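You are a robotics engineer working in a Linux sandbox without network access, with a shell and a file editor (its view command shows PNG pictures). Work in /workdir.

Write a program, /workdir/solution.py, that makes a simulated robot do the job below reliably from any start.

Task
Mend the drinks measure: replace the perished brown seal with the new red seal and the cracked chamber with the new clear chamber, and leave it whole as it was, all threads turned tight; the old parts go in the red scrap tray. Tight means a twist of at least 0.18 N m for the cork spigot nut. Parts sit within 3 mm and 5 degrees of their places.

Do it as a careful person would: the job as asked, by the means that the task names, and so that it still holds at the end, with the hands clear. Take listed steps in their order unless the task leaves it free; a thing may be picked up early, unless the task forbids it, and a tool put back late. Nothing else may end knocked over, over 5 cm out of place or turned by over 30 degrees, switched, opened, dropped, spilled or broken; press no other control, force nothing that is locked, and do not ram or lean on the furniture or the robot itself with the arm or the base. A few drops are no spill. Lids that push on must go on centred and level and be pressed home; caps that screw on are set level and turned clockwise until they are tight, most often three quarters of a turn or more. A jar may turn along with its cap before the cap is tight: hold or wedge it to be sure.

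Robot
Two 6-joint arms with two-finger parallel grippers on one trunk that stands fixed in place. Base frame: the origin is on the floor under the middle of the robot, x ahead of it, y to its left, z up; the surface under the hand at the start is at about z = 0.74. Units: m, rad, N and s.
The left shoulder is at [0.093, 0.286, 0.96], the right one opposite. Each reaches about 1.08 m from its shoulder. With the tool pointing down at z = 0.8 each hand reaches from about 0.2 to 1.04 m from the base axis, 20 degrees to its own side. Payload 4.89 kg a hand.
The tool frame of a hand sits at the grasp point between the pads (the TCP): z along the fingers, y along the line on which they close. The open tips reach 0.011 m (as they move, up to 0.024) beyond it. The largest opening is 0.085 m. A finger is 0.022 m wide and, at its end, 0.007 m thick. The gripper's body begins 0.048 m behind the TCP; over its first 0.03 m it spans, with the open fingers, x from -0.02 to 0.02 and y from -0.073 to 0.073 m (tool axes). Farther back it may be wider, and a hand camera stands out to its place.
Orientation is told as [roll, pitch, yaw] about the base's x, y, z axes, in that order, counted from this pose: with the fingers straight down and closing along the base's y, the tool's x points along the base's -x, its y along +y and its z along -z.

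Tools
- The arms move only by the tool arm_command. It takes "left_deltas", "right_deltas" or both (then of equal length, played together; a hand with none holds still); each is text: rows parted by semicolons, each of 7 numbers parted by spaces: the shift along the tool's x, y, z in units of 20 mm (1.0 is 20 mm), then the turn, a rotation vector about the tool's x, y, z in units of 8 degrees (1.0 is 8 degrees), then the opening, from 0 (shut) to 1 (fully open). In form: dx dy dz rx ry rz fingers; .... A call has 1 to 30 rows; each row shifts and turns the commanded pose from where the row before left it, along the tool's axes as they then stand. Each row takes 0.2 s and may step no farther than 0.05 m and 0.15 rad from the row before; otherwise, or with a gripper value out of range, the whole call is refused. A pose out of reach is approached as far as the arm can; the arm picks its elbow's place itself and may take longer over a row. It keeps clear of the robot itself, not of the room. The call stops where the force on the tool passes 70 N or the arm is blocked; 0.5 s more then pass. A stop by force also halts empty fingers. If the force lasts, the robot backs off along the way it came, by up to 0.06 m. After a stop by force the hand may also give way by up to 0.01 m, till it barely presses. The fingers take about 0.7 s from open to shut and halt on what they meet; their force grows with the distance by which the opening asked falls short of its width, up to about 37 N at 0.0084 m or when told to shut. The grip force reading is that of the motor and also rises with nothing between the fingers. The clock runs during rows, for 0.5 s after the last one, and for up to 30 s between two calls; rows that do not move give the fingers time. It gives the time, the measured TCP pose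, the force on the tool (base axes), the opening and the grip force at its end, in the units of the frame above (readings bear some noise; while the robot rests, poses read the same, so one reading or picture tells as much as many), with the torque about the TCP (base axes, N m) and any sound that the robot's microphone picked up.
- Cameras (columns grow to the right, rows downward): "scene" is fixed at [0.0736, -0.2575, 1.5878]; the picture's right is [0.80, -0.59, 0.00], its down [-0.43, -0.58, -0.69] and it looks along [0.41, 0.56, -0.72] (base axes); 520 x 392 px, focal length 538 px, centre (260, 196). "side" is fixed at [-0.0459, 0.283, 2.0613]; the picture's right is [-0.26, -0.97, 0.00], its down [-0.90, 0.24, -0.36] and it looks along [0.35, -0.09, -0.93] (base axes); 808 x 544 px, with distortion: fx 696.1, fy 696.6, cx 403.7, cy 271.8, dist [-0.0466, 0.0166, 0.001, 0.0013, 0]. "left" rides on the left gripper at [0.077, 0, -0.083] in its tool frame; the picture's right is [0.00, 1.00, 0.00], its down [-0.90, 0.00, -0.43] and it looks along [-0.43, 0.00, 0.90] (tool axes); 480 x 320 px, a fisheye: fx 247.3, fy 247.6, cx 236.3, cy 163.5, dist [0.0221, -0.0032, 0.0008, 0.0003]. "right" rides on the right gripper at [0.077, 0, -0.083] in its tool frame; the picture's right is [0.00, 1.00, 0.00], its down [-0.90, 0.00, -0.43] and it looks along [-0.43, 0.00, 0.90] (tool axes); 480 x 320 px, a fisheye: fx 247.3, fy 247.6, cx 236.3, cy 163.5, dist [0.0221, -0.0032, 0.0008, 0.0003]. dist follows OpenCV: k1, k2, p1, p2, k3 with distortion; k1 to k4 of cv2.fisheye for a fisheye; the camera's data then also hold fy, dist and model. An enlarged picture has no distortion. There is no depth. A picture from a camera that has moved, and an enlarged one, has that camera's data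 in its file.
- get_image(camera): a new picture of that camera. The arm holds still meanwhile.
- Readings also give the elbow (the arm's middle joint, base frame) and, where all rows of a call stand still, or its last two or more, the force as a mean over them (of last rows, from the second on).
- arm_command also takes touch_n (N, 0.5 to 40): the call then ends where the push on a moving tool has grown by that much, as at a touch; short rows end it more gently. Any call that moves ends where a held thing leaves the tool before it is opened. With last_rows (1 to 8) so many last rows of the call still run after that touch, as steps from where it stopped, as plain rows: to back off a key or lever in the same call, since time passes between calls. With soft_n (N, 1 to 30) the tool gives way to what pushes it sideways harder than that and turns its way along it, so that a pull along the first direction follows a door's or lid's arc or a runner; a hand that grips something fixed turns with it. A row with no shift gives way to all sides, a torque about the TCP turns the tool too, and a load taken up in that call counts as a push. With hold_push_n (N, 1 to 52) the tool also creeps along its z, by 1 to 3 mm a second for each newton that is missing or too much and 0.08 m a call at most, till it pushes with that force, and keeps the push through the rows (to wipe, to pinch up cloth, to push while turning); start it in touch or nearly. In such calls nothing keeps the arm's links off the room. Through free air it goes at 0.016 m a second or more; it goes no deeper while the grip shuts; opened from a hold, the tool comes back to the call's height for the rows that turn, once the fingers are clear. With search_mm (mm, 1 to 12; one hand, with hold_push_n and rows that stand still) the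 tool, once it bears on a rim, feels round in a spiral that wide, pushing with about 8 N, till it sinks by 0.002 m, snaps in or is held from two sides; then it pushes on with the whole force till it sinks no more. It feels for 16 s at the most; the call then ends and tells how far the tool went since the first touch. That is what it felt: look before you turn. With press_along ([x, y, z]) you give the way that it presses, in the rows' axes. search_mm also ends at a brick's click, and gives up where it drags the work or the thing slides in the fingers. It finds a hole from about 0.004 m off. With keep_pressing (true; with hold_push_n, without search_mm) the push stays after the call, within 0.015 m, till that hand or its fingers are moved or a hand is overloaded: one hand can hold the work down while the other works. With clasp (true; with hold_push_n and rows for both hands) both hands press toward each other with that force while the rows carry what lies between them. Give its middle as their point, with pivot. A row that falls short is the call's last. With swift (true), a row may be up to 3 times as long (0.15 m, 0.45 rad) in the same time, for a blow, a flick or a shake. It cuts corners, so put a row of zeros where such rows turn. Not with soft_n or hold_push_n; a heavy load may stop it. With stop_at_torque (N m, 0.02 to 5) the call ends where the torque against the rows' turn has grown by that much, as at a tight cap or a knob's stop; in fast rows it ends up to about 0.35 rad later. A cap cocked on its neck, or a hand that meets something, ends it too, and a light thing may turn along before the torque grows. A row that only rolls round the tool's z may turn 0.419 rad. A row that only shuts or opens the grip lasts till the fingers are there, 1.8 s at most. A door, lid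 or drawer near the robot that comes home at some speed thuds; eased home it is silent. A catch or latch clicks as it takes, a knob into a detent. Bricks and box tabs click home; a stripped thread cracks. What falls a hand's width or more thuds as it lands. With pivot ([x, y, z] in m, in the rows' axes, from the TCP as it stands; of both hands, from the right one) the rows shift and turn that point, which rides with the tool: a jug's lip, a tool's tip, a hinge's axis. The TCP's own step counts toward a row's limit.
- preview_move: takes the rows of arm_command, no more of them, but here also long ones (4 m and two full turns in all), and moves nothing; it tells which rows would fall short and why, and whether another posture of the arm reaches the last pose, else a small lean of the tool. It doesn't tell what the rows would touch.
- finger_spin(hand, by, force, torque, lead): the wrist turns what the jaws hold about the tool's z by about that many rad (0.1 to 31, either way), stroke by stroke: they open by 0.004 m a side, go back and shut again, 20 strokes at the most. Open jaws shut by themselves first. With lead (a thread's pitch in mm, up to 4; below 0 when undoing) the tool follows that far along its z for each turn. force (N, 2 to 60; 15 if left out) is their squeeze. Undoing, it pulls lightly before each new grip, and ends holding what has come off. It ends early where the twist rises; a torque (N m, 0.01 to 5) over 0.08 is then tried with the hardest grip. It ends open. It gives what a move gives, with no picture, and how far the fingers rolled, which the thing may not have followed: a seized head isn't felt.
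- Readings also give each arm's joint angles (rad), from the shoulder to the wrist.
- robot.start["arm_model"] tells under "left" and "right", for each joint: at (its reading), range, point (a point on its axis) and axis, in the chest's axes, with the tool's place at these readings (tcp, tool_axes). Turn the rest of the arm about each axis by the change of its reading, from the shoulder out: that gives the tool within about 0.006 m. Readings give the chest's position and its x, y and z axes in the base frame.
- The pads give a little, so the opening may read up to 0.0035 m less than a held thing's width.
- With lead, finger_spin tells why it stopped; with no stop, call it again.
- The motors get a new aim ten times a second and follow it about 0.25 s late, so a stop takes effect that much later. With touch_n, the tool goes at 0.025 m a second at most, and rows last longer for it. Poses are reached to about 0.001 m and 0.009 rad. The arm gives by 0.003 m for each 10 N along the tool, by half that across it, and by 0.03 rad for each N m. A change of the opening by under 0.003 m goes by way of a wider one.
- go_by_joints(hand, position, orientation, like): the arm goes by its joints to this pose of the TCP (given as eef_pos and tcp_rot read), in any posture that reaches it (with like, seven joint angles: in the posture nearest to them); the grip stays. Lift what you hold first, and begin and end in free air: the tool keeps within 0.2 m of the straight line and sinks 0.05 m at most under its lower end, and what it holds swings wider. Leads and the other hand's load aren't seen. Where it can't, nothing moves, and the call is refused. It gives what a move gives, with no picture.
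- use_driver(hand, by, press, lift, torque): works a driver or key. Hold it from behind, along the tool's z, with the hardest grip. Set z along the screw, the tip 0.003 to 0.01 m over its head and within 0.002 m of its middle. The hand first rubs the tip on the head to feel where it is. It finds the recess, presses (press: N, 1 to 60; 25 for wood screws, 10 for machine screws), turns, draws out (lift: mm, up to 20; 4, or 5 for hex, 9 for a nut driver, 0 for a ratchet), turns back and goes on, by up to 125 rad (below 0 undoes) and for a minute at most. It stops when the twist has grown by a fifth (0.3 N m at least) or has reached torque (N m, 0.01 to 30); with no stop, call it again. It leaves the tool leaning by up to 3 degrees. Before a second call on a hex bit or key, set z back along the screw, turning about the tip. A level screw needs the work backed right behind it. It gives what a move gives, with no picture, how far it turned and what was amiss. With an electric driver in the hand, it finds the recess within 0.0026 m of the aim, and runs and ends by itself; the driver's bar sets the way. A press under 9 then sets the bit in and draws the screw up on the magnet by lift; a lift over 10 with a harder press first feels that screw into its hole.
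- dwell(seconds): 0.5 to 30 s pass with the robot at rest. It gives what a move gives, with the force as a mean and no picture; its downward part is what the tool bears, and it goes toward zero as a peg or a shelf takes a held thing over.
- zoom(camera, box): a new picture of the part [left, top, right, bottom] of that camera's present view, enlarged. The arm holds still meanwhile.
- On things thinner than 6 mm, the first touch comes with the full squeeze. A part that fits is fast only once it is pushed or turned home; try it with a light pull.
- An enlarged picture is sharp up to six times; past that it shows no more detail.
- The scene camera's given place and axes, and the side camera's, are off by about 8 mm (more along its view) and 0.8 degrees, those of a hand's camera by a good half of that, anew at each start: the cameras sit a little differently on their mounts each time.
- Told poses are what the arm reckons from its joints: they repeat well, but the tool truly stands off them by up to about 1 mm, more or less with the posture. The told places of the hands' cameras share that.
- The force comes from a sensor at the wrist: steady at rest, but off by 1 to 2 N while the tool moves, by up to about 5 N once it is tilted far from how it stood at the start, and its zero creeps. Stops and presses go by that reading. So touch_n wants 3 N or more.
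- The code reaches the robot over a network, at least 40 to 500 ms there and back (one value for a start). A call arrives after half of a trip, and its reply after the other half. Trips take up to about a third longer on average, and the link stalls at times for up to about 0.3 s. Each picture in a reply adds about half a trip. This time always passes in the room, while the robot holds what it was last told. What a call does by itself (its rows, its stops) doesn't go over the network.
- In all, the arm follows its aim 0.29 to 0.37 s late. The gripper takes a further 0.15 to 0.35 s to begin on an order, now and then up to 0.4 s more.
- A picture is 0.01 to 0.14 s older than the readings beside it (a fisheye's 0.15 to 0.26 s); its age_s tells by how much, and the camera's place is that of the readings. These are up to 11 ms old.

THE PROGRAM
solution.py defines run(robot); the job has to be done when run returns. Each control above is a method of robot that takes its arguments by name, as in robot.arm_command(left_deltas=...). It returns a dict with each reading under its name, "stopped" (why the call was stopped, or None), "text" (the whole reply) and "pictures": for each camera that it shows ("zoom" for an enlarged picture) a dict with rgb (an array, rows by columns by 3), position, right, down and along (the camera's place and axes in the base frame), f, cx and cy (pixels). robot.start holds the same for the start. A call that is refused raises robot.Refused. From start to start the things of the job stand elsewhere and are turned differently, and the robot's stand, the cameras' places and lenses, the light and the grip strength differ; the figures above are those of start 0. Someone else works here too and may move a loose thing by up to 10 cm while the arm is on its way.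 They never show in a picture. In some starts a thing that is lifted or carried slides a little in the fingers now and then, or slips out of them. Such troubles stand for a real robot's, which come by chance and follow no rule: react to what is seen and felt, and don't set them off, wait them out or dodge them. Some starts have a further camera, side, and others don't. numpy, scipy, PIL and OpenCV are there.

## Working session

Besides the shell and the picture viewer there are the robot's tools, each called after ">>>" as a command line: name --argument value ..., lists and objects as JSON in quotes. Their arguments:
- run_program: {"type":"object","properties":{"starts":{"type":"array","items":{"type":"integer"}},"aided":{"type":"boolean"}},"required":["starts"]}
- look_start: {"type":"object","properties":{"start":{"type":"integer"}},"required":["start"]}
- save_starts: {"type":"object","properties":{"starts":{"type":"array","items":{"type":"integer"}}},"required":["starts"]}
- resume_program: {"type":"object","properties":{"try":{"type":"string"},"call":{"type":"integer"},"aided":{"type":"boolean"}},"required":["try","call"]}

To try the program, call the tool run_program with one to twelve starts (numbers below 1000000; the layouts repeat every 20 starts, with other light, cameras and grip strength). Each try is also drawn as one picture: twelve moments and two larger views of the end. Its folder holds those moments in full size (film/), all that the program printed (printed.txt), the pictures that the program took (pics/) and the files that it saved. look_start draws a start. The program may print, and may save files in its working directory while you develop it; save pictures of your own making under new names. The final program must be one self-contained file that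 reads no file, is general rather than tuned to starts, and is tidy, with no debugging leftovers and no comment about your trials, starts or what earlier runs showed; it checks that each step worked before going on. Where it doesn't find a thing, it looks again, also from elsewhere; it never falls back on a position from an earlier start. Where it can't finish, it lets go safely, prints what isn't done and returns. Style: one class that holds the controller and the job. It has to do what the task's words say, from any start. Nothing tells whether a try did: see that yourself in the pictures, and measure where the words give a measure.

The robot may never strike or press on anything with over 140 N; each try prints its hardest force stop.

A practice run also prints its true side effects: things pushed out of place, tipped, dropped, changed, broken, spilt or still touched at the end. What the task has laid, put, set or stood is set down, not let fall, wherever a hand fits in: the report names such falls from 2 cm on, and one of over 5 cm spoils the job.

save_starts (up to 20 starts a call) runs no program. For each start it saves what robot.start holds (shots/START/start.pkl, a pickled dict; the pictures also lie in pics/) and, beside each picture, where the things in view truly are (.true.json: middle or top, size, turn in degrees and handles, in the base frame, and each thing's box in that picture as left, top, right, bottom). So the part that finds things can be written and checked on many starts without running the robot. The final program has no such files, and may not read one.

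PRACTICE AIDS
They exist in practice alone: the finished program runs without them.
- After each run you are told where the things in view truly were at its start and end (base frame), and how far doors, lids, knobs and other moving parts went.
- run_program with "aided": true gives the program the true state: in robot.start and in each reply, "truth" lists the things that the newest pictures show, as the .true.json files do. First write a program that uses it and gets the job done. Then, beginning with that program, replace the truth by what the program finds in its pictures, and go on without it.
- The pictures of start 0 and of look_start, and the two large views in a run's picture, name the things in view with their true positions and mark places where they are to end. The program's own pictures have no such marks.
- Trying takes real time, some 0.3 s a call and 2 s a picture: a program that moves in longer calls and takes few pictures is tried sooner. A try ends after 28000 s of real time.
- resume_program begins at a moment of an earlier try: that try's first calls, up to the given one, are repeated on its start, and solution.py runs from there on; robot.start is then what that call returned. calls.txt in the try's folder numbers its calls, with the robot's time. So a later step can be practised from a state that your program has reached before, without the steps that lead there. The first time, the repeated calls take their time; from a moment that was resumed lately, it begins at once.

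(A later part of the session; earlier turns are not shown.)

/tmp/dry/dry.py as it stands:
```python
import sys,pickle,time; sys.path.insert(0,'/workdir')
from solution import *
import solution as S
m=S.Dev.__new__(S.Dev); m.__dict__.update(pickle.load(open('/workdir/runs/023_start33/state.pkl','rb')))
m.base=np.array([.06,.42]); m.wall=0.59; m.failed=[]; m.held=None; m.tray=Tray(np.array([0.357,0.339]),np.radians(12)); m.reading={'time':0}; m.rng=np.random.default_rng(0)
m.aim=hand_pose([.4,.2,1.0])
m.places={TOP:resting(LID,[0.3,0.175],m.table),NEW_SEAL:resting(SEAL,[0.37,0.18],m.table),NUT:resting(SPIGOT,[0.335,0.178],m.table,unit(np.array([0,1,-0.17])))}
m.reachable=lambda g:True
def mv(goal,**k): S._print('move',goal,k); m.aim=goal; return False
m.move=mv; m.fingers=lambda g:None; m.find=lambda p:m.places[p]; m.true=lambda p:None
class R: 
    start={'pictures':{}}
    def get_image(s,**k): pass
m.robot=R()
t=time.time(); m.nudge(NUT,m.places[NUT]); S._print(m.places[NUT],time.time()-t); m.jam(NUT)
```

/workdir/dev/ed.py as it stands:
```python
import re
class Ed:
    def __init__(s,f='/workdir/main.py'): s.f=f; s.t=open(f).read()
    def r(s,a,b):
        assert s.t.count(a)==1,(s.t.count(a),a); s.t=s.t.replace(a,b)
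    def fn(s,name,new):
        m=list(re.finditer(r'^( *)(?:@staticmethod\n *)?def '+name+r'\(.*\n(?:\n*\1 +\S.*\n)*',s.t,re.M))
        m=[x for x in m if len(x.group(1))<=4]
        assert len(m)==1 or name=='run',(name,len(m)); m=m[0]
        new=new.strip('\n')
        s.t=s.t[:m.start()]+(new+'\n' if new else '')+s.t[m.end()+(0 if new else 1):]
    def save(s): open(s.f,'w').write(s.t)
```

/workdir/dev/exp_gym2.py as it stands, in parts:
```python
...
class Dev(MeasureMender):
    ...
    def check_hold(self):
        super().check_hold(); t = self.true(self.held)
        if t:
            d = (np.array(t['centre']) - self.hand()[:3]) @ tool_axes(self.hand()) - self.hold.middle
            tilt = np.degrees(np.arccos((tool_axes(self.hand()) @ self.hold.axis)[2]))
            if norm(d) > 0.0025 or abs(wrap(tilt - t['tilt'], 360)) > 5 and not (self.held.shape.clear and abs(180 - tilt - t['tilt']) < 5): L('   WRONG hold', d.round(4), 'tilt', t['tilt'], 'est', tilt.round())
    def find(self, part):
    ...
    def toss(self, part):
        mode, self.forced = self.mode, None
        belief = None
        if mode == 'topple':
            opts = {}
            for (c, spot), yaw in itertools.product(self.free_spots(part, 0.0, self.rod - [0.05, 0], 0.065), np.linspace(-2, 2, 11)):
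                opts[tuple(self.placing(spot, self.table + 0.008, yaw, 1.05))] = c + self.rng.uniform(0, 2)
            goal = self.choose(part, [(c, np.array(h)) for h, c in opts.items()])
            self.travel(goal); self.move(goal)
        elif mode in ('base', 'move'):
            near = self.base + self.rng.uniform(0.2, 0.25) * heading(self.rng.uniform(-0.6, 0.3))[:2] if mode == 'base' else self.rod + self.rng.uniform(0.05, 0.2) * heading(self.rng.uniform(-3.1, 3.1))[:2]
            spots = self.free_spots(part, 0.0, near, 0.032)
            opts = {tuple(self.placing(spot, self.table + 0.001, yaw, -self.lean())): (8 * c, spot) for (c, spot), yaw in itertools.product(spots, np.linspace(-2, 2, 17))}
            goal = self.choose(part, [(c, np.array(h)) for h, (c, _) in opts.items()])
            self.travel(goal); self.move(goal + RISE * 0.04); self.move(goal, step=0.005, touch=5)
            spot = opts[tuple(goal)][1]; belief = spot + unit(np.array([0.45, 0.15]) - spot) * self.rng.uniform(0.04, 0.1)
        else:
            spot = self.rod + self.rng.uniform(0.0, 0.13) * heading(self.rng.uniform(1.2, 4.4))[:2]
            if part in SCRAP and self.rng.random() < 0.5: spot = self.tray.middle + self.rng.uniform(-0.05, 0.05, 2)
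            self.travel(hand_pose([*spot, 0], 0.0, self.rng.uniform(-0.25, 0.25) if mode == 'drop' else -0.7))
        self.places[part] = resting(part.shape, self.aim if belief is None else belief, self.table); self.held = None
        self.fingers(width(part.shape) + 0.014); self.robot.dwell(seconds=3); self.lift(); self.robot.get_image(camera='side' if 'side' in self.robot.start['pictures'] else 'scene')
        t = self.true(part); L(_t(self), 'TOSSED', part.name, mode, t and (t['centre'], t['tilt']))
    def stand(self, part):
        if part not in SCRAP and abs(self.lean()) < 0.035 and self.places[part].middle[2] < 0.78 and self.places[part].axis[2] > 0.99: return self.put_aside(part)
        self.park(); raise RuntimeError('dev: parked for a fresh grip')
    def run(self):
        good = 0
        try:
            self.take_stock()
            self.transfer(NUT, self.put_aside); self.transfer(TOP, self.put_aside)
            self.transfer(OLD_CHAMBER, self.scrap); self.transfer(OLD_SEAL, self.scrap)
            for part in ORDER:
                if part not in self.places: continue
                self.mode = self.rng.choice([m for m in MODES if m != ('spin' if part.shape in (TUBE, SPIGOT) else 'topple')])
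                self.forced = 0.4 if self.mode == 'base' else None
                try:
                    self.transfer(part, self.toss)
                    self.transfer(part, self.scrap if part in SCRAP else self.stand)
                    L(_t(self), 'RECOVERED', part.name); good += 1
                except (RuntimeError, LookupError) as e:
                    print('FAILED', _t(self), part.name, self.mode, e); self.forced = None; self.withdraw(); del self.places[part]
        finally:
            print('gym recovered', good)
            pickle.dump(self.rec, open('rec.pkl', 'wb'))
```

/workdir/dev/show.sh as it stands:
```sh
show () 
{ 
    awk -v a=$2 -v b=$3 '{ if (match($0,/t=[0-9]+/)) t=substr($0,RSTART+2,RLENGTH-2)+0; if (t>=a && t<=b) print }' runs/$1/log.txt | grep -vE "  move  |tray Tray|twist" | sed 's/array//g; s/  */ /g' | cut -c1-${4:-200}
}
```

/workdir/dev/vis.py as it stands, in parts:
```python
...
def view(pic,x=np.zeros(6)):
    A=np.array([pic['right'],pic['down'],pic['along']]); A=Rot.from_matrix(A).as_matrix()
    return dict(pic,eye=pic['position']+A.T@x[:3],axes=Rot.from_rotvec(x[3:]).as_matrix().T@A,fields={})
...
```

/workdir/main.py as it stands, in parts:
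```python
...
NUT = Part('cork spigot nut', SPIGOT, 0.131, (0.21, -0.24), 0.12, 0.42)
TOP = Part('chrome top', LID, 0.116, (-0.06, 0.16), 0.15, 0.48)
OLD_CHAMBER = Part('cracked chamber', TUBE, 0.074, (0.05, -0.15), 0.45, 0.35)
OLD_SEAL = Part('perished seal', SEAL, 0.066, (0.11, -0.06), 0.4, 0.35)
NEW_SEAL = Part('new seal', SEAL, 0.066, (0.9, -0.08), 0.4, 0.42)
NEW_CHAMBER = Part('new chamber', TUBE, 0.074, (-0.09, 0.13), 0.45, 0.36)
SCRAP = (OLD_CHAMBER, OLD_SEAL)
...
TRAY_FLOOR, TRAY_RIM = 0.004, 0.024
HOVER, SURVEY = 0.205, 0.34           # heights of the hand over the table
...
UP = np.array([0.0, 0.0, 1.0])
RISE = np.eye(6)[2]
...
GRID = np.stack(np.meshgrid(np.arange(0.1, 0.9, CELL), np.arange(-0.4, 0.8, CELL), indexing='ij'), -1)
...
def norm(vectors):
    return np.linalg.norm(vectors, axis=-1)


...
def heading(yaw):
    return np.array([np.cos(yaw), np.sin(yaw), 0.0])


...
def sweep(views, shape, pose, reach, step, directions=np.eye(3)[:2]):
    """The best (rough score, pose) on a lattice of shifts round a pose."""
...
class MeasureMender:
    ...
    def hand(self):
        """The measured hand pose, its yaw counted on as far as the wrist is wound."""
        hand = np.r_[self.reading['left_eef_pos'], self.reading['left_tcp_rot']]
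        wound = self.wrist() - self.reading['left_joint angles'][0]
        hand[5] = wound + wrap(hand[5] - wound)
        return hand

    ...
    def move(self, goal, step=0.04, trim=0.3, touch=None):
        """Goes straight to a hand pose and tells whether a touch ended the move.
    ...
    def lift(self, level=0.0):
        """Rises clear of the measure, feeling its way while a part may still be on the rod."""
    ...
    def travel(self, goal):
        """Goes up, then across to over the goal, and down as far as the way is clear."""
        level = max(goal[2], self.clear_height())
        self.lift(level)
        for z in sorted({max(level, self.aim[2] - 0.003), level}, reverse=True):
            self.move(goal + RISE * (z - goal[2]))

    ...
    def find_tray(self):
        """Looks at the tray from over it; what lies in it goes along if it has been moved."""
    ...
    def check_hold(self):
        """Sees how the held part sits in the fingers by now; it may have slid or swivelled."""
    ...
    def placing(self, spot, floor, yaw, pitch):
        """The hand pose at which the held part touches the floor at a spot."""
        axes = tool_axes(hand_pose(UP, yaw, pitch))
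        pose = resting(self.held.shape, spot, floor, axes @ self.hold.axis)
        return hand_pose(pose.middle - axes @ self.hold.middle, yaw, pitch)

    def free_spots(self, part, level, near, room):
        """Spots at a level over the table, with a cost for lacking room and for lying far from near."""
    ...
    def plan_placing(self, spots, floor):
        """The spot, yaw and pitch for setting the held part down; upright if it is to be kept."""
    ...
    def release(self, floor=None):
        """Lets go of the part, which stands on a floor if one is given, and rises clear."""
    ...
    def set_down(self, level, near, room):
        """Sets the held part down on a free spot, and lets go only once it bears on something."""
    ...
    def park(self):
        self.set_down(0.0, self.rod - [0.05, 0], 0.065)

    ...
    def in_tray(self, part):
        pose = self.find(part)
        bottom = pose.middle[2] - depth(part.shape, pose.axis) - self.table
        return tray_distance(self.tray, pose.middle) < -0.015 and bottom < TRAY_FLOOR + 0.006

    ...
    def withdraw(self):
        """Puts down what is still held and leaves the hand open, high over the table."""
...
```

>>> run_program --starts '[37,38,39,40,41,42,43,44,45,46,47,48]'

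```text
start 37: the program ran to its end; ended at 657 s after 350 calls; force stops 0; side effects: none; picture: runs/029_start37/film.png
truly, at the start (base frame, m): new red seal middle [0.365, 0.184, 0.747], turned 139.0 degrees; new clear chamber middle [0.539, 0.303, 0.764], turned 110.0 degrees; chrome chamber top middle [0.452, 0.21, 0.863], turned -90.0 degrees; cork spigot nut middle [0.452, 0.21, 0.891], turned -90.0 degrees; perished brown seal middle [0.452, 0.21, 0.813], turned -90.0 degrees; cracked chamber middle [0.452, 0.21, 0.838], turned -90.0 degrees; red scrap tray top [0.356, 0.339, 0.744], turned -67.0 degrees; yellow cup peg middle [0.302, -0.063, 0.774], turned -90.0 degrees; yellow cup peg middle [0.302, -0.095, 0.774], turned -90.0 degrees; black thumb nut middle [0.402, -0.05, 0.747], turned -90.0 degrees; yellow cup peg middle [0.302, -0.127, 0.774], turned -90.0 degrees
truly, at the end (base frame, m): new red seal middle [0.452, 0.21, 0.813], turned 139.0 degrees; new clear chamber middle [0.452, 0.21, 0.838], turned 110.0 degrees; chrome chamber top middle [0.452, 0.21, 0.863], turned -90.0 degrees; cork spigot nut middle [0.452, 0.21, 0.891], turned 122.0 degrees; perished brown seal middle [0.327, 0.328, 0.751], turned -90.0 degrees; cracked chamber middle [0.382, 0.353, 0.768], turned -90.0 degrees; red scrap tray top [0.356, 0.339, 0.744], turned -67.0 degrees; red scrap tray middle [0.356, 0.339, 0.752], turned -67.0 degrees; black axle plate middle [0.422, -0.345, 0.768], turned -90.0 degrees; black thumb nut middle [0.402, -0.206, 0.747], turned -90.0 degrees; yellow cup peg middle [0.302, -0.127, 0.774], turned -90.0 degrees; cork cup pad middle [0.302, -0.22, 0.748], turned -90.0 degrees
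The measure is mended.
sim 656.6 real 1664 cpu 88

start 38: the simulator could not run this start; take another

start 39: the program ran to its end; ended at 656 s after 354 calls; force stops 0; side effects: none; picture: runs/029_start39/film.png
truly, at the start (base frame, m): new red seal middle [0.565, -0.018, 0.747], turned -171.0 degrees; new clear chamber middle [0.446, 0.032, 0.764], turned 79.0 degrees; chrome chamber top middle [0.502, 0.16, 0.863], turned -90.0 degrees; cork spigot nut middle [0.502, 0.16, 0.891], turned -90.0 degrees; perished brown seal middle [0.502, 0.16, 0.813], turned -90.0 degrees; cracked chamber middle [0.502, 0.16, 0.838], turned -90.0 degrees; red scrap tray top [0.465, 0.37, 0.744], turned -121.0 degrees; black thumb nut middle [0.452, -0.1, 0.747], turned -90.0 degrees; blue trolley deck middle [0.557, -0.18, 0.752], turned -93.0 degrees; black thumb nut middle [0.452, -0.152, 0.747], turned -90.0 degrees; yellow cup peg middle [0.352, -0.113, 0.774], turned -90.0 degrees; yellow cup peg middle [0.352, -0.145, 0.774], turned -90.0 degrees; black thumb nut middle [0.452, -0.204, 0.747], turned -90.0 degrees; yellow cup peg middle [0.352, -0.177, 0.774], turned -90.0 degrees; black thumb nut middle [0.452, -0.256, 0.747], turned -90.0 degrees; small wooden peg block middle [0.352, -0.145, 0.747], turned -90.0 degrees
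truly, at the end (base frame, m): new red seal middle [0.502, 0.16, 0.813], turned -170.0 degrees; new clear chamber middle [0.501, 0.16, 0.838], turned 79.0 degrees; chrome chamber top middle [0.501, 0.16, 0.863], turned -90.0 degrees; cork spigot nut middle [0.502, 0.16, 0.891], turned 84.0 degrees; perished brown seal middle [0.442, 0.39, 0.751], turned -90.0 degrees; cracked chamber middle [0.49, 0.353, 0.768], turned -90.0 degrees; red scrap tray top [0.465, 0.37, 0.744], turned -121.0 degrees; red scrap tray middle [0.465, 0.37, 0.752], turned -121.0 degrees; trolley leaflet middle [0.766, -0.395, 0.873], turned -90.0 degrees; black axle plate middle [0.472, -0.395, 0.768], turned -90.0 degrees; black thumb nut middle [0.452, -0.256, 0.747], turned -90.0 degrees; blue trolley deck middle [0.557, -0.18, 0.752], turned -93.0 degrees; black thumb nut middle [0.452, -0.204, 0.747], turned -90.0 degrees; cork cup pad middle [0.352, -0.27, 0.748], turned -90.0 degrees; black thumb nut middle [0.452, -0.152, 0.747], turned -90.0 degrees; yellow cup peg middle [0.352, -0.177, 0.774], turned -90.0 degrees
The measure is mended.
sim 655.9 real 1703 cpu 88

start 40: the program ran to its end; ended at 752 s after 400 calls; force stops 0; side effects: none; picture: runs/029_start40/film.png
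truly, at the start (base frame, m): new red seal middle [0.527, 0.005, 0.747], turned -154.0 degrees; new clear chamber middle [0.378, 0.145, 0.764], turned -112.0 degrees; chrome chamber top middle [0.452, 0.16, 0.863], turned -90.0 degrees; cork spigot nut middle [0.452, 0.16, 0.891], turned -90.0 degrees; perished brown seal middle [0.452, 0.16, 0.813], turned -90.0 degrees; cracked chamber middle [0.452, 0.16, 0.838], turned -90.0 degrees; red scrap tray top [0.398, 0.372, 0.744], turned -115.0 degrees; black thumb nut middle [0.402, -0.1, 0.747], turned -90.0 degrees; yellow cup peg middle [0.302, -0.113, 0.774], turned -90.0 degrees
truly, at the end (base frame, m): new red seal middle [0.452, 0.16, 0.813], turned -155.0 degrees; new clear chamber middle [0.451, 0.16, 0.838], turned -112.0 degrees; chrome chamber top middle [0.452, 0.16, 0.863], turned -89.0 degrees; cork spigot nut middle [0.452, 0.16, 0.891], turned 49.0 degrees; perished brown seal middle [0.37, 0.386, 0.751], turned -90.0 degrees; cracked chamber middle [0.426, 0.36, 0.768], turned -90.0 degrees; red scrap tray top [0.399, 0.372, 0.744], turned -115.0 degrees; red scrap tray middle [0.399, 0.372, 0.752], turned -115.0 degrees; trolley leaflet middle [0.716, -0.395, 0.873], turned -90.0 degrees; black axle plate middle [0.422, -0.395, 0.768], turned -90.0 degrees; black thumb nut middle [0.402, -0.256, 0.747], turned -90.0 degrees
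cork spigot nut: it is no longer between the fingers
cork spigot nut: it needs a fresh grip
The measure is mended.
sim 751.9 real 1833 cpu 105

start 41: the program ran to its end; ended at 643 s after 352 calls; force stops 0; side effects: none; picture: runs/029_start41/film.png
truly, at the start (base frame, m): new red seal middle [0.351, 0.174, 0.747], turned 116.0 degrees; new clear chamber middle [0.506, 0.022, 0.764], turned -51.0 degrees; chrome chamber top middle [0.452, 0.21, 0.863], turned -90.0 degrees; cork spigot nut middle [0.452, 0.21, 0.891], turned -90.0 degrees; perished brown seal middle [0.452, 0.21, 0.813], turned -90.0 degrees; cracked chamber middle [0.452, 0.21, 0.838], turned -90.0 degrees; red scrap tray top [0.464, 0.418, 0.744], turned -77.0 degrees; red scrap tray middle [0.464, 0.418, 0.752], turned -77.0 degrees; yellow cup peg middle [0.302, -0.063, 0.774], turned -90.0 degrees; yellow cup peg middle [0.302, -0.095, 0.774], turned -90.0 degrees; yellow cup peg middle [0.302, -0.127, 0.774], turned -90.0 degrees; black thumb nut middle [0.402, -0.05, 0.747], turned -90.0 degrees
truly, at the end (base frame, m): new red seal middle [0.452, 0.21, 0.813], turned 116.0 degrees; new clear chamber middle [0.452, 0.209, 0.838], turned -51.0 degrees; chrome chamber top middle [0.452, 0.21, 0.863], turned -90.0 degrees; cork spigot nut middle [0.452, 0.21, 0.891], turned 102.0 degrees; perished brown seal middle [0.435, 0.409, 0.751], turned -47.0 degrees; cracked chamber middle [0.493, 0.426, 0.768], turned -90.0 degrees; red scrap tray top [0.464, 0.418, 0.744], turned -77.0 degrees; red scrap tray middle [0.464, 0.418, 0.752], turned -77.0 degrees; black axle plate middle [0.422, -0.345, 0.768], turned -90.0 degrees
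The measure is mended.
sim 643.0 real 1676 cpu 98

start 42: the program ran to its end; ended at 915 s after 402 calls; force stops 0; side effects: none; picture: runs/029_start42/film.png
truly, at the start (base frame, m): new red seal middle [0.44, 0.203, 0.747], turned -16.0 degrees; new clear chamber middle [0.527, 0.131, 0.764], turned 61.0 degrees; chrome chamber top middle [0.552, 0.26, 0.863], turned -90.0 degrees; cork spigot nut middle [0.552, 0.26, 0.891], turned -90.0 degrees; perished brown seal middle [0.552, 0.26, 0.813], turned -90.0 degrees; cracked chamber middle [0.552, 0.26, 0.838], turned -90.0 degrees; red scrap tray top [0.516, 0.471, 0.744], turned -66.0 degrees; yellow cup peg middle [0.402, -0.013, 0.774], turned -90.0 degrees; yellow cup peg middle [0.402, -0.045, 0.774], turned -90.0 degrees; yellow cup peg middle [0.402, -0.077, 0.774], turned -90.0 degrees; black thumb nut middle [0.502, 0.0, 0.747], turned -90.0 degrees; black thumb nut middle [0.502, -0.052, 0.747], turned -90.0 degrees; small wooden peg block middle [0.402, -0.045, 0.747], turned -90.0 degrees; black thumb nut middle [0.502, -0.104, 0.747], turned -90.0 degrees; red scrap tray middle [0.516, 0.471, 0.752], turned -66.0 degrees; blue trolley deck middle [0.607, -0.08, 0.752], turned -93.0 degrees
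truly, at the end (base frame, m): new red seal middle [0.552, 0.26, 0.813], turned -16.0 degrees; new clear chamber middle [0.551, 0.26, 0.838], turned 60.0 degrees; chrome chamber top middle [0.552, 0.26, 0.863], turned -90.0 degrees; cork spigot nut middle [0.552, 0.26, 0.891], turned 97.0 degrees; perished brown seal middle [0.487, 0.458, 0.751], turned -90.0 degrees; cracked chamber middle [0.542, 0.483, 0.768], turned -90.0 degrees; red scrap tray top [0.516, 0.471, 0.744], turned -66.0 degrees; red scrap tray middle [0.516, 0.471, 0.752], turned -66.0 degrees; black axle plate middle [0.522, -0.295, 0.768], turned -90.0 degrees; cork cup pad middle [0.402, -0.17, 0.748], turned -90.0 degrees; black thumb nut middle [0.502, -0.156, 0.747], turned -90.0 degrees; measure leaflet middle [0.814, 0.349, 0.873], turned -74.0 degrees; yellow cup peg middle [0.402, -0.077, 0.774], turned -90.0 degrees; black thumb nut middle [0.502, -0.104, 0.747], turned -90.0 degrees; slotted aluminium rail middle [0.392, -0.5, 0.75], turned -92.0 degrees; yellow cup peg middle [0.402, -0.045, 0.774], turned -90.0 degrees
cork spigot nut: it is no longer between the fingers
cork spigot nut: it needs a fresh grip
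The measure is mended.
sim 915.0 real 1938 cpu 99

start 43: the program ran to its end; ended at 736 s after 355 calls; force stops 0; side effects: none; picture: runs/029_start43/film.png
truly, at the start (base frame, m): new red seal middle [0.391, 0.157, 0.747], turned 158.0 degrees; new clear chamber middle [0.585, 0.063, 0.764], turned -41.0 degrees; chrome chamber top middle [0.502, 0.21, 0.863], turned -90.0 degrees; cork spigot nut middle [0.502, 0.21, 0.891], turned -90.0 degrees; perished brown seal middle [0.502, 0.21, 0.813], turned -90.0 degrees; cracked chamber middle [0.502, 0.21, 0.838], turned -90.0 degrees; red scrap tray top [0.491, 0.367, 0.744], turned -62.0 degrees; yellow cup peg middle [0.352, -0.063, 0.774], turned -90.0 degrees; black thumb nut middle [0.452, -0.05, 0.747], turned -90.0 degrees; yellow cup peg middle [0.352, -0.095, 0.774], turned -90.0 degrees; black thumb nut middle [0.452, -0.102, 0.747], turned -90.0 degrees; yellow cup peg middle [0.352, -0.127, 0.774], turned -90.0 degrees; red scrap tray middle [0.491, 0.367, 0.752], turned -62.0 degrees; blue trolley deck middle [0.557, -0.13, 0.752], turned -93.0 degrees; black thumb nut middle [0.452, -0.154, 0.747], turned -90.0 degrees; small wooden peg block middle [0.352, -0.095, 0.747], turned -90.0 degrees
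truly, at the end (base frame, m): new red seal middle [0.502, 0.21, 0.813], turned 158.0 degrees; new clear chamber middle [0.502, 0.21, 0.838], turned -41.0 degrees; chrome chamber top middle [0.502, 0.21, 0.863], turned -90.0 degrees; cork spigot nut middle [0.502, 0.21, 0.891], turned 91.0 degrees; perished brown seal middle [0.462, 0.358, 0.751], turned -104.0 degrees; cracked chamber middle [0.518, 0.381, 0.768], turned -90.0 degrees; red scrap tray top [0.491, 0.367, 0.744], turned -62.0 degrees; red scrap tray middle [0.491, 0.367, 0.752], turned -62.0 degrees; black axle plate middle [0.472, -0.345, 0.768], turned -90.0 degrees; black thumb nut middle [0.452, -0.206, 0.747], turned -90.0 degrees; cork cup pad middle [0.352, -0.22, 0.748], turned -90.0 degrees; black thumb nut middle [0.452, -0.154, 0.747], turned -90.0 degrees; yellow cup peg middle [0.352, -0.127, 0.774], turned -90.0 degrees; trolley leaflet middle [0.766, -0.345, 0.873], turned -90.0 degrees; measure leaflet middle [0.755, 0.233, 0.873], turned -86.0 degrees; blue trolley deck middle [0.557, -0.13, 0.752], turned -93.0 degrees
The measure is mended.
sim 735.6 real 1769 cpu 94

start 44: the program ran to its end; ended at 743 s after 374 calls; force stops 0; side effects: none; picture: runs/029_start44/film.png
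truly, at the start (base frame, m): new red seal middle [0.326, 0.158, 0.747], turned -62.0 degrees; new clear chamber middle [0.445, 0.027, 0.764], turned -134.0 degrees; chrome chamber top middle [0.452, 0.16, 0.863], turned -90.0 degrees; cork spigot nut middle [0.452, 0.16, 0.891], turned -90.0 degrees; perished brown seal middle [0.452, 0.16, 0.813], turned -90.0 degrees; cracked chamber middle [0.452, 0.16, 0.838], turned -90.0 degrees; red scrap tray top [0.419, 0.351, 0.744], turned -70.0 degrees; black thumb nut middle [0.402, -0.1, 0.747], turned -90.0 degrees; yellow cup peg middle [0.302, -0.113, 0.774], turned -90.0 degrees; yellow cup peg middle [0.302, -0.145, 0.774], turned -90.0 degrees; black thumb nut middle [0.402, -0.152, 0.747], turned -90.0 degrees; blue trolley deck middle [0.507, -0.18, 0.752], turned -93.0 degrees; yellow cup peg middle [0.302, -0.177, 0.774], turned -90.0 degrees; measure leaflet middle [0.711, 0.138, 0.873], turned -88.0 degrees; black thumb nut middle [0.402, -0.204, 0.747], turned -90.0 degrees
truly, at the end (base frame, m): new red seal middle [0.451, 0.16, 0.813], turned -62.0 degrees; new clear chamber middle [0.451, 0.16, 0.838], turned -135.0 degrees; chrome chamber top middle [0.452, 0.16, 0.863], turned -85.0 degrees; cork spigot nut middle [0.452, 0.16, 0.891], turned 68.0 degrees; perished brown seal middle [0.393, 0.332, 0.751], turned -104.0 degrees; cracked chamber middle [0.446, 0.362, 0.768], turned -90.0 degrees; red scrap tray top [0.419, 0.351, 0.744], turned -70.0 degrees; red scrap tray middle [0.419, 0.351, 0.752], turned -70.0 degrees; trolley leaflet middle [0.716, -0.395, 0.873], turned -90.0 degrees; black axle plate middle [0.422, -0.395, 0.768], turned -90.0 degrees; black thumb nut middle [0.402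, -0.256, 0.747], turned -90.0 degrees; black thumb nut middle [0.402, -0.204, 0.747], turned -90.0 degrees; blue trolley deck middle [0.507, -0.18, 0.752], turned -93.0 degrees; cork cup pad middle [0.302, -0.27, 0.748], turned -90.0 degrees; measure leaflet middle [0.711, 0.138, 0.873], turned -88.0 degrees
chrome top: it is no longer between the fingers
The measure is mended.
sim 743.2 real 1767 cpu 97

start 45: the program did not end by itself; ended at 78 s after 41 calls; force stops 0; side effects: none; picture: runs/029_start45/film.png
truly, at the start (base frame, m): new red seal middle [0.486, 0.057, 0.747], turned 144.0 degrees; new clear chamber middle [0.624, 0.132, 0.764], turned -144.0 degrees; chrome chamber top middle [0.552, 0.21, 0.863], turned -90.0 degrees; cork spigot nut middle [0.552, 0.21, 0.891], turned -90.0 degrees; perished brown seal middle [0.552, 0.21, 0.813], turned -90.0 degrees; cracked chamber middle [0.552, 0.21, 0.838], turned -90.0 degrees; red scrap tray top [0.522, 0.381, 0.744], turned -101.0 degrees; yellow cup peg middle [0.402, -0.063, 0.774], turned -90.0 degrees; yellow cup peg middle [0.402, -0.095, 0.774], turned -90.0 degrees; yellow cup peg middle [0.402, -0.127, 0.774], turned -90.0 degrees; black thumb nut middle [0.502, -0.05, 0.747], turned -90.0 degrees; red scrap tray middle [0.522, 0.381, 0.752], turned -101.0 degrees; black thumb nut middle [0.502, -0.102, 0.747], turned -90.0 degrees; small wooden peg block middle [0.402, -0.095, 0.747], turned -90.0 degrees; black thumb nut middle [0.502, -0.154, 0.747], turned -90.0 degrees; blue trolley deck middle [0.607, -0.13, 0.752], turned -93.0 degrees
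truly, at the end (base frame, m): new red seal middle [0.486, 0.057, 0.747], turned 144.0 degrees; new clear chamber middle [0.624, 0.132, 0.764], turned -144.0 degrees; chrome chamber top middle [0.552, 0.21, 0.863], turned -90.0 degrees; cork spigot nut middle [0.552, 0.21, 0.891], turned -90.0 degrees; perished brown seal middle [0.552, 0.21, 0.813], turned -90.0 degrees; cracked chamber middle [0.552, 0.21, 0.838], turned -90.0 degrees; red scrap tray top [0.522, 0.381, 0.744], turned -101.0 degrees; measure leaflet middle [0.77, 0.21, 0.873], turned -90.0 degrees; red scrap tray middle [0.522, 0.381, 0.752], turned -101.0 degrees; black thumb nut middle [0.502, -0.05, 0.747], turned -90.0 degrees; black axle plate middle [0.522, -0.345, 0.768], turned -90.0 degrees; yellow cup peg middle [0.402, -0.063, 0.774], turned -90.0 degrees; cork cup pad middle [0.402, -0.22, 0.748], turned -90.0 degrees; black thumb nut middle [0.502, -0.206, 0.747], turned -90.0 degrees; yellow cup peg middle [0.402, -0.127, 0.774], turned -90.0 degrees; yellow cup peg middle [0.402, -0.095, 0.774], turned -90.0 degrees

start 46: the program ran to its end; ended at 654 s after 354 calls; force stops 0; side effects: none; picture: runs/029_start46/film.png
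truly, at the start (base frame, m): new red seal middle [0.356, 0.2, 0.747], turned -159.0 degrees; new clear chamber middle [0.331, 0.301, 0.764], turned 23.0 degrees; chrome chamber top middle [0.452, 0.26, 0.863], turned -90.0 degrees; cork spigot nut middle [0.452, 0.26, 0.891], turned -90.0 degrees; perished brown seal middle [0.452, 0.26, 0.813], turned -90.0 degrees; cracked chamber middle [0.452, 0.26, 0.838], turned -90.0 degrees; red scrap tray top [0.387, 0.432, 0.744], turned -71.0 degrees; black thumb nut middle [0.402, 0.0, 0.747], turned -90.0 degrees; yellow cup peg middle [0.302, -0.013, 0.774], turned -90.0 degrees; black thumb nut middle [0.402, -0.052, 0.747], turned -90.0 degrees; yellow cup peg middle [0.302, -0.045, 0.774], turned -90.0 degrees; blue trolley deck middle [0.507, -0.08, 0.752], turned -93.0 degrees; yellow cup peg middle [0.302, -0.077, 0.774], turned -90.0 degrees; black thumb nut middle [0.402, -0.104, 0.747], turned -90.0 degrees; small wooden peg block middle [0.302, -0.045, 0.747], turned -90.0 degrees; black thumb nut middle [0.402, -0.156, 0.747], turned -90.0 degrees
truly, at the end (base frame, m): new red seal middle [0.452, 0.26, 0.813], turned -157.0 degrees; new clear chamber middle [0.451, 0.259, 0.838], turned 23.0 degrees; chrome chamber top middle [0.452, 0.26, 0.863], turned -90.0 degrees; cork spigot nut middle [0.452, 0.26, 0.891], turned 80.0 degrees; perished brown seal middle [0.362, 0.413, 0.751], turned -32.0 degrees; cracked chamber middle [0.415, 0.443, 0.768], turned -90.0 degrees; red scrap tray top [0.387, 0.432, 0.744], turned -71.0 degrees; red scrap tray middle [0.387, 0.432, 0.752], turned -71.0 degrees; black axle plate middle [0.422, -0.295, 0.768], turned -90.0 degrees; trolley leaflet middle [0.716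, -0.295, 0.873], turned -90.0 degrees; black thumb nut middle [0.402, -0.156, 0.747], turned -90.0 degrees; black thumb nut middle [0.402, -0.104, 0.747], turned -90.0 degrees; blue trolley deck middle [0.507, -0.08, 0.752], turned -93.0 degrees; cork cup pad middle [0.302, -0.17, 0.748], turned -90.0 degrees; yellow cup peg middle [0.302, -0.077, 0.774], turned -90.0 degrees; black thumb nut middle [0.402, -0.052, 0.747], turned -90.0 degrees
The measure is mended.
sim 654.1 real 1689 cpu 90

start 47: the program ran to its end; ended at 817 s after 423 calls; force stops 0; side effects: none; picture: runs/029_start47/film.png
truly, at the start (base frame, m): new red seal middle [0.519, 0.075, 0.747], turned -148.0 degrees; new clear chamber middle [0.371, 0.293, 0.764], turned -65.0 degrees; chrome chamber top middle [0.502, 0.26, 0.863], turned -90.0 degrees; cork spigot nut middle [0.502, 0.26, 0.891], turned -90.0 degrees; perished brown seal middle [0.502, 0.26, 0.813], turned -90.0 degrees; cracked chamber middle [0.502, 0.26, 0.838], turned -90.0 degrees; red scrap tray top [0.523, 0.45, 0.744], turned -83.0 degrees; yellow cup peg middle [0.352, -0.013, 0.774], turned -90.0 degrees; yellow cup peg middle [0.352, -0.045, 0.774], turned -90.0 degrees; yellow cup peg middle [0.352, -0.077, 0.774], turned -90.0 degrees; black thumb nut middle [0.452, 0.0, 0.747], turned -90.0 degrees; small wooden peg block middle [0.352, -0.045, 0.747], turned -90.0 degrees; black thumb nut middle [0.452, -0.052, 0.747], turned -90.0 degrees; red scrap tray middle [0.523, 0.45, 0.752], turned -83.0 degrees
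truly, at the end (base frame, m): new red seal middle [0.502, 0.26, 0.813], turned 90.0 degrees; new clear chamber middle [0.502, 0.26, 0.838], turned -65.0 degrees; chrome chamber top middle [0.502, 0.26, 0.863], turned -79.0 degrees; cork spigot nut middle [0.502, 0.26, 0.891], turned 89.0 degrees; perished brown seal middle [0.495, 0.435, 0.751], turned -47.0 degrees; cracked chamber middle [0.55, 0.454, 0.768], turned -90.0 degrees; red scrap tray top [0.523, 0.45, 0.744], turned -83.0 degrees; red scrap tray middle [0.523, 0.45, 0.752], turned -83.0 degrees; yellow cup peg middle [0.352, -0.077, 0.774], turned -90.0 degrees; cork cup pad middle [0.352, -0.17, 0.748], turned -90.0 degrees; black axle plate middle [0.472, -0.295, 0.768], turned -90.0 degrees; black thumb nut middle [0.452, -0.156, 0.747], turned -90.0 degrees; yellow cup peg middle [0.352, -0.045, 0.774], turned -90.0 degrees; measure leaflet middle [0.791, 0.229, 0.873], turned -102.0 degrees; black thumb nut middle [0.452, -0.104, 0.747], turned -90.0 degrees
new seal: it slipped out of the fingers
new seal: it needs a fresh grip
chrome top: it is no longer between the fingers
The measure is mended.
sim 817.2 real 1907 cpu 115

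start 48: the program ran to its end; ended at 689 s after 354 calls; force stops 0; side effects: none; picture: runs/029_start48/film.png
truly, at the start (base frame, m): new red seal middle [0.611, 0.113, 0.747], turned 69.0 degrees; new clear chamber middle [0.468, 0.164, 0.764], turned -34.0 degrees; chrome chamber top middle [0.552, 0.26, 0.863], turned -90.0 degrees; cork spigot nut middle [0.552, 0.26, 0.891], turned -90.0 degrees; perished brown seal middle [0.552, 0.26, 0.813], turned -90.0 degrees; cracked chamber middle [0.552, 0.26, 0.838], turned -90.0 degrees; red scrap tray top [0.478, 0.431, 0.744], turned -96.0 degrees; yellow cup peg middle [0.402, -0.013, 0.774], turned -90.0 degrees; yellow cup peg middle [0.402, -0.045, 0.774], turned -90.0 degrees; yellow cup peg middle [0.402, -0.077, 0.774], turned -90.0 degrees; small wooden peg block middle [0.402, -0.045, 0.747], turned -90.0 degrees
truly, at the end (base frame, m): new red seal middle [0.552, 0.26, 0.813], turned 70.0 degrees; new clear chamber middle [0.552, 0.26, 0.838], turned -34.0 degrees; chrome chamber top middle [0.552, 0.26, 0.863], turned -90.0 degrees; cork spigot nut middle [0.552, 0.26, 0.891], turned 97.0 degrees; perished brown seal middle [0.447, 0.443, 0.751], turned -133.0 degrees; cracked chamber middle [0.505, 0.428, 0.768], turned -90.0 degrees; red scrap tray top [0.478, 0.431, 0.744], turned -96.0 degrees; red scrap tray middle [0.478, 0.431, 0.752], turned -96.0 degrees; measure leaflet middle [0.818, 0.385, 0.873], turned -92.0 degrees
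The measure is mended.
sim 688.8 real 1683 cpu 81
```

```bash
cd /workdir; ls runs/029_start45 runs/029_start38; cat runs/029_start45/printed.txt; cat runs/029_start45/log.txt; tail -5 runs/029_start45/calls.txt; free -m; df -h /workdir /tmp; du -sh runs; cat /sys/fs/cgroup/memory.max /sys/fs/cgroup/memory.events /sys/fs/cgroup/memory.peak 2>/dev/null; head -30 runs/029_start46/calls.txt | tail -8;  sed -n 38,46p runs/029_start46/calls.txt
```

```text
runs/029_start38:
log.txt
pics
printed.txt
solution.py

runs/029_start45:
calls.txt
film
film.png
log.txt
pics
printed.txt
solution.py
t=22 cands head of the measure [0.551 0.205 0.887] [ 0.374 -0.184  0.887] [ 0.422 -0.023  0.887] [ 0.422 -0.186  0.887] 0.66
t=27 head [0.5505 0.2044 0.8879] score 0.65
t=30 head [0.551  0.2035 0.8872] score 0.65
t=32 head [0.5514 0.2044 0.8866] score 0.71
t=38 head [0.5477 0.2133 0.8869] score 0.72
t=42 head [0.5487 0.213  0.888 ] score 0.67
t=45 head [0.5482 0.2076 0.8886] score 0.67
t=48 head [0.5539 0.2058 0.8882] score 0.67
t=52 head [0.5567 0.2105 0.8884] score 0.65
37 48.6 s zoom
38 51.9 s arm_command
39 52.0 s zoom
40 53.9 s arm_command
41 78.4 s arm_command
               total        used        free      shared  buff/cache   available
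Mem:            3984         363        3562          13         291        3621
Swap:              0           0           0
Filesystem      Size  Used Avail Use% Mounted on
/dev/vda        252G  4.3G   77G   6% /
/dev/vda        252G  4.3G   77G   6% /
2.9G	runs
23 29.9 s arm_command
24 31.2 s arm_command
25 31.2 s zoom
26 33.3 s arm_command
27 33.4 s zoom
28 37.6 s arm_command
29 38.9 s arm_command
30 39.0 s zoom
38 52.4 s arm_command
39 52.5 s zoom
40 54.3 s arm_command
41 55.6 s arm_command
42 55.7 s zoom
43 60.0 s arm_command
44 61.7 s arm_command
45 63.4 s arm_command
46 69.6 s arm_command
```

```bash
cd /workdir && python3 - <<'E'
import sys; sys.path.insert(0,'dev')
from ed import Ed
e=Ed()
e.r('''                    fits.append((*sweep([view], shape, over_rod, 0.042, 0.003, [UP]), view))
''','''                    fits.append((*sweep([view], shape, over_rod, 0.042, 0.003, [UP]), view))
            view['fields'].clear()
''')
e.save()
E
cd dev; time python3 mem.py; cd ..; source dev/show.sh; for n in 40 42 47; do echo == $n; grep -E "hold|picked|choose|inspect|confirm" runs/029_start$n/log.txt | tail -n 22 | cut -c1-150 | head -18; done
```

```text
imports (95, 95)
8 (480, 480, 3) (105, 104)
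head (167, 158) {'hues': ((480, 480, 3), dtype('float32'))}
tray (167, 141)
new seal (189, 172)
new chamber (208, 164)
[6, 7, 6, 6, 6, 0, 6, 0]
== 40
t=494 picked chrome top [0.0004 0.     0.0209]
t=496 hold chrome top [-0.0005 -0.0002  0.0217] 0.2 0.0461 score 0.63
t=515 inspect chrome top [0.4514 0.1598 0.863 ] -> (array([0.451 , 0.16  , 0.8634]), array([0., 0., 1.])) score 0.76
t=521 confirm cork spigot nut [0.3568 0.2275 0.76  ] -> [0.2 0.5 0. ] score 0.75
t=521 choose [0.357  0.228  0.7661 0.     0.     0.    ] 576
t=533 confirm cork spigot nut [0.357 0.228 0.76 ] -> None score 0.1
t=542 inspect cork spigot nut [0.357 0.228 0.76 ] -> None score 0.08
t=561 inspect cork spigot nut [0.3115 0.3039 0.76  ] -> (array([0.3116, 0.3047, 0.7598]), array([0., 0., 1.])) score 0.74
t=561 choose [0.3128 0.3055 0.7667 0.     0.0873 0.6   ] 576
t=574 confirm cork spigot nut [0.3116 0.3047 0.7598] -> [0.6 0.2 0. ] score 0.65
t=580 picked cork spigot nut [0.0014 0.     0.0066]
t=580 hold cork spigot nut [ 0.0002 -0.0004  0.007 ] -5.3 0.0272 score 0.66
t=580 choose [0.3509 0.1604 0.7669 0.     0.093  0.    ] 680
t=584 hold cork spigot nut [-0.0002 -0.0003  0.0074] -5.3 0.0272 score 0.62
t=602 inspect cork spigot nut [0.3506 0.1601 0.76  ] -> (array([0.3491, 0.1606, 0.7608]), array([0., 0., 1.])) score 0.77
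t=602 choose [0.3491 0.1606 0.7669 0.     0.     0.    ] 576
t=617 confirm cork spigot nut [0.3491 0.1606 0.7608] -> [-0.2 -0.2  0. ] score 0.65
t=621 picked cork spigot nut [0.0002 0.     0.0059]
== 42
t=608 picked chrome top [0.0004 0.     0.0219]
t=610 hold chrome top [-0.001   0.      0.0225] -0.1 0.046 score 0.65
t=633 inspect chrome top [0.5522 0.2601 0.8635] -> (array([0.5521, 0.2604, 0.8639]), array([0., 0., 1.])) score 0.74
t=639 confirm cork spigot nut [0.4512 0.2898 0.7605] -> [-0.3  0.   0. ] score 0.77
t=639 choose [0.4509 0.2898 0.7666 0.     0.     0.    ] 576
t=654 confirm cork spigot nut [0.4509 0.2898 0.7605] -> None score 0.13
t=665 inspect cork spigot nut [0.4509 0.2898 0.7605] -> None score 0.08
t=687 inspect cork spigot nut [0.4931 0.2081 0.7605] -> (array([0.4934, 0.2087, 0.7605]), array([0., 0., 1.])) score 0.76
t=687 choose [ 0.492   0.2087  0.7674  0.     -0.0873  0.    ] 576
t=705 confirm cork spigot nut [0.4934 0.2087 0.7605] -> [0.4 0.2 0. ] score 0.69
t=711 picked cork spigot nut [-0.0003  0.      0.0073]
t=711 hold cork spigot nut [-0.0016 -0.0001  0.008 ] 4.9 0.0276 score 0.58
t=711 choose [ 0.4502  0.2601  0.7683  0.     -0.085   0.    ] 680
t=715 hold cork spigot nut [-0.0013 -0.0001  0.0076] 4.9 0.0276 score 0.59
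t=736 inspect cork spigot nut [0.4523 0.2596 0.7605] -> (array([0.4512, 0.2595, 0.7611]), array([0., 0., 1.])) score 0.75
t=736 choose [0.4512 0.2595 0.7672 0.     0.     0.    ] 576
t=754 confirm cork spigot nut [0.4512 0.2595 0.7611] -> [0.  0.1 0. ] score 0.67
t=760 picked cork spigot nut [0.0002 0.     0.006 ]
== 47
t=553 confirm new chamber [0.3709 0.2932 0.7637] -> [0.1 0.3 0. ] score 0.64
t=558 picked new chamber [0.0004 0.     0.0172]
t=560 hold new chamber [0.0004 0.0001 0.0172] -0.3 0.0439 score 0.57
t=582 inspect new chamber [0.5025 0.2604 0.8377] -> (array([0.5024, 0.2603, 0.8379]), array([0., 0., 1.])) score 0.58
t=588 confirm chrome top [0.4395 0.1471 0.7472] -> [0. 0. 0.] score 0.75
t=588 choose [0.4395 0.1471 0.7683 0.     0.     0.    ] 576
t=601 confirm chrome top [0.4395 0.1471 0.7472] -> None score 0.19
t=609 inspect chrome top [0.4395 0.1471 0.7472] -> None score 0.06
t=631 inspect chrome top [0.3606 0.1786 0.7472] -> (array([0.3606, 0.1791, 0.7475]), array([0., 0., 1.])) score 0.78
t=631 choose [0.3606 0.1791 0.7686 0.     0.     0.    ] 576
t=646 confirm chrome top [0.3606 0.1791 0.7475] -> [0. 0. 0.] score 0.78
t=651 picked chrome top [-0.      0.      0.0209]
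t=654 hold chrome top [-0.0006 -0.      0.0254] 0.0 0.0451 score 0.7
t=672 inspect chrome top [0.5025 0.2604 0.8632] -> (array([0.5025, 0.2603, 0.8636]), array([0., 0., 1.])) score 0.76
t=678 confirm cork spigot nut [0.4019 0.215  0.7602] -> [-0.2  0.1  0. ] score 0.76
t=678 choose [0.4017 0.2151 0.7663 0.     0.     0.    ] 576
t=690 confirm cork spigot nut [0.4017 0.2151 0.7602] -> [-0.1 -0.1  0. ] score 0.67
t=695 picked cork spigot nut [-0.0004  0.      0.0063]
real	0m11.226s
user	0m11.107s
sys	0m0.478s
```

```bash
cd /workdir && python3 - <<'E'
import sys; sys.path.insert(0,'dev')
from ed import Ed
e=Ed()
e.fn('set_down','''    def set_down(self, level, near, room, anyhow=False):
        """Sets the held part down on a free spot; it is kept if something unforeseen is under it."""
        floor = self.table + level
        self.lift()
        self.check_hold()
        spot, yaw, pitch = self.plan_placing(self.free_spots(self.held, level, near, room), floor)
        self.travel(self.placing(spot, floor, yaw, pitch))
        self.check_hold()
        goal = self.placing(spot, floor, yaw, pitch)
        self.move(goal + RISE * 0.04)
        if not self.move(goal + RISE * 0.006, step=0.005, touch=4):
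            self.move(goal - RISE * 0.025, step=0.002, touch=3)
        early = self.hand()[2] - goal[2]
        if early < 0.005 or anyhow:
            self.release(floor if abs(early) < 0.005 else None)
        elif not level:
            self.clutter |= norm(GRID - spot) < 0.025
''')
e.fn('park','''    def park(self):
        """Sets down on the table what the hand holds, if anything."""
        for anyhow in (False, False, True):
            if self.held:
                self.set_down(0.0, self.rod - [0.05, 0], 0.065, anyhow)
''')
e.r('''0.04)
        self.find_tray()
        if not self.in_tray(part):''','''0.04, len(self.failed) > 5)
        self.park()
        self.find_tray()
        if not self.in_tray(part):''')
e.r('''                if self.held:
                    self.park()
                if part in SCRAP:''','''                self.park()
                if part in SCRAP:''')
e.r('''                if self.held:
                    self.park()
                self.lift(self.table + SURVEY)''','''                self.park()
                self.lift(self.table + SURVEY)''')
e.r('''        self.set_down(TRAY_FLOOR, self.tray.middle + 0.035 * heading(self.tray.yaw)[:2], 0.04, len(self.failed) > 5)
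''','''        one_end = self.tray.middle + 0.035 * heading(self.tray.yaw)[:2]
        self.set_down(TRAY_FLOOR, one_end, 0.04, anyhow=len(self.failed) > 5)
''')
e.r('''bare_lengths > bare_lengths.max() / 2''','''bare_lengths >= bare_lengths.max() / 2''')
e.r('''        except (RuntimeError, LookupError, self.robot.Refused) as trouble:''','''        except Exception as trouble:''')
e.save()
E
sed -i 's/self.places\[part\].axis\[2\] > 0.99: return/(abs if part.shape.clear else float)(self.places[part].axis[2]) > 0.99: return/' dev/exp_gym2.py
python3 - <<'E'
import re
p='/workdir/dev/exp_gym2.py'; t=open(p).read()
t=t.replace("self.withdraw(); del self.places[part]","self.withdraw(); dead.add(part)").replace("if part not in self.places: continue","if part in dead: continue").replace("        good = 0\n","        good = 0; dead = set()\n")
t=t.replace("if norm(d) > 0.0025 or","if norm(d) > 0.004 or")
t=t.replace("spot = self.rod + self.rng.uniform(0.0, 0.13) * heading(self.rng.uniform(1.2, 4.4))[:2]","spot = self.rod + self.rng.uniform(0.0, 0.1) * heading(self.rng.uniform(1.2, 4.4))[:2]")
open(p,'w').write(t)
E
cat > /tmp/scen.py <<'E'
SEED = 3
ORDER = [NUT, OLD_SEAL, NEW_CHAMBER, NEW_SEAL, NUT, TOP, OLD_CHAMBER, NUT]
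MODES = ['drop', 'drop', 'topple', 'topple', 'spin', 'move']
E
cat main.py dev/log.py dev/exp_gym2.py dev/exp_jam.py /tmp/scen.py > solution.py && cd /tmp/dry && python3 dry.py | tail -2
```

```text
move [0.3392 0.2337 0.773  0.     0.     0.    ] {}
move [0.3392 0.2337 0.9448 0.     0.     0.    ] {}
```

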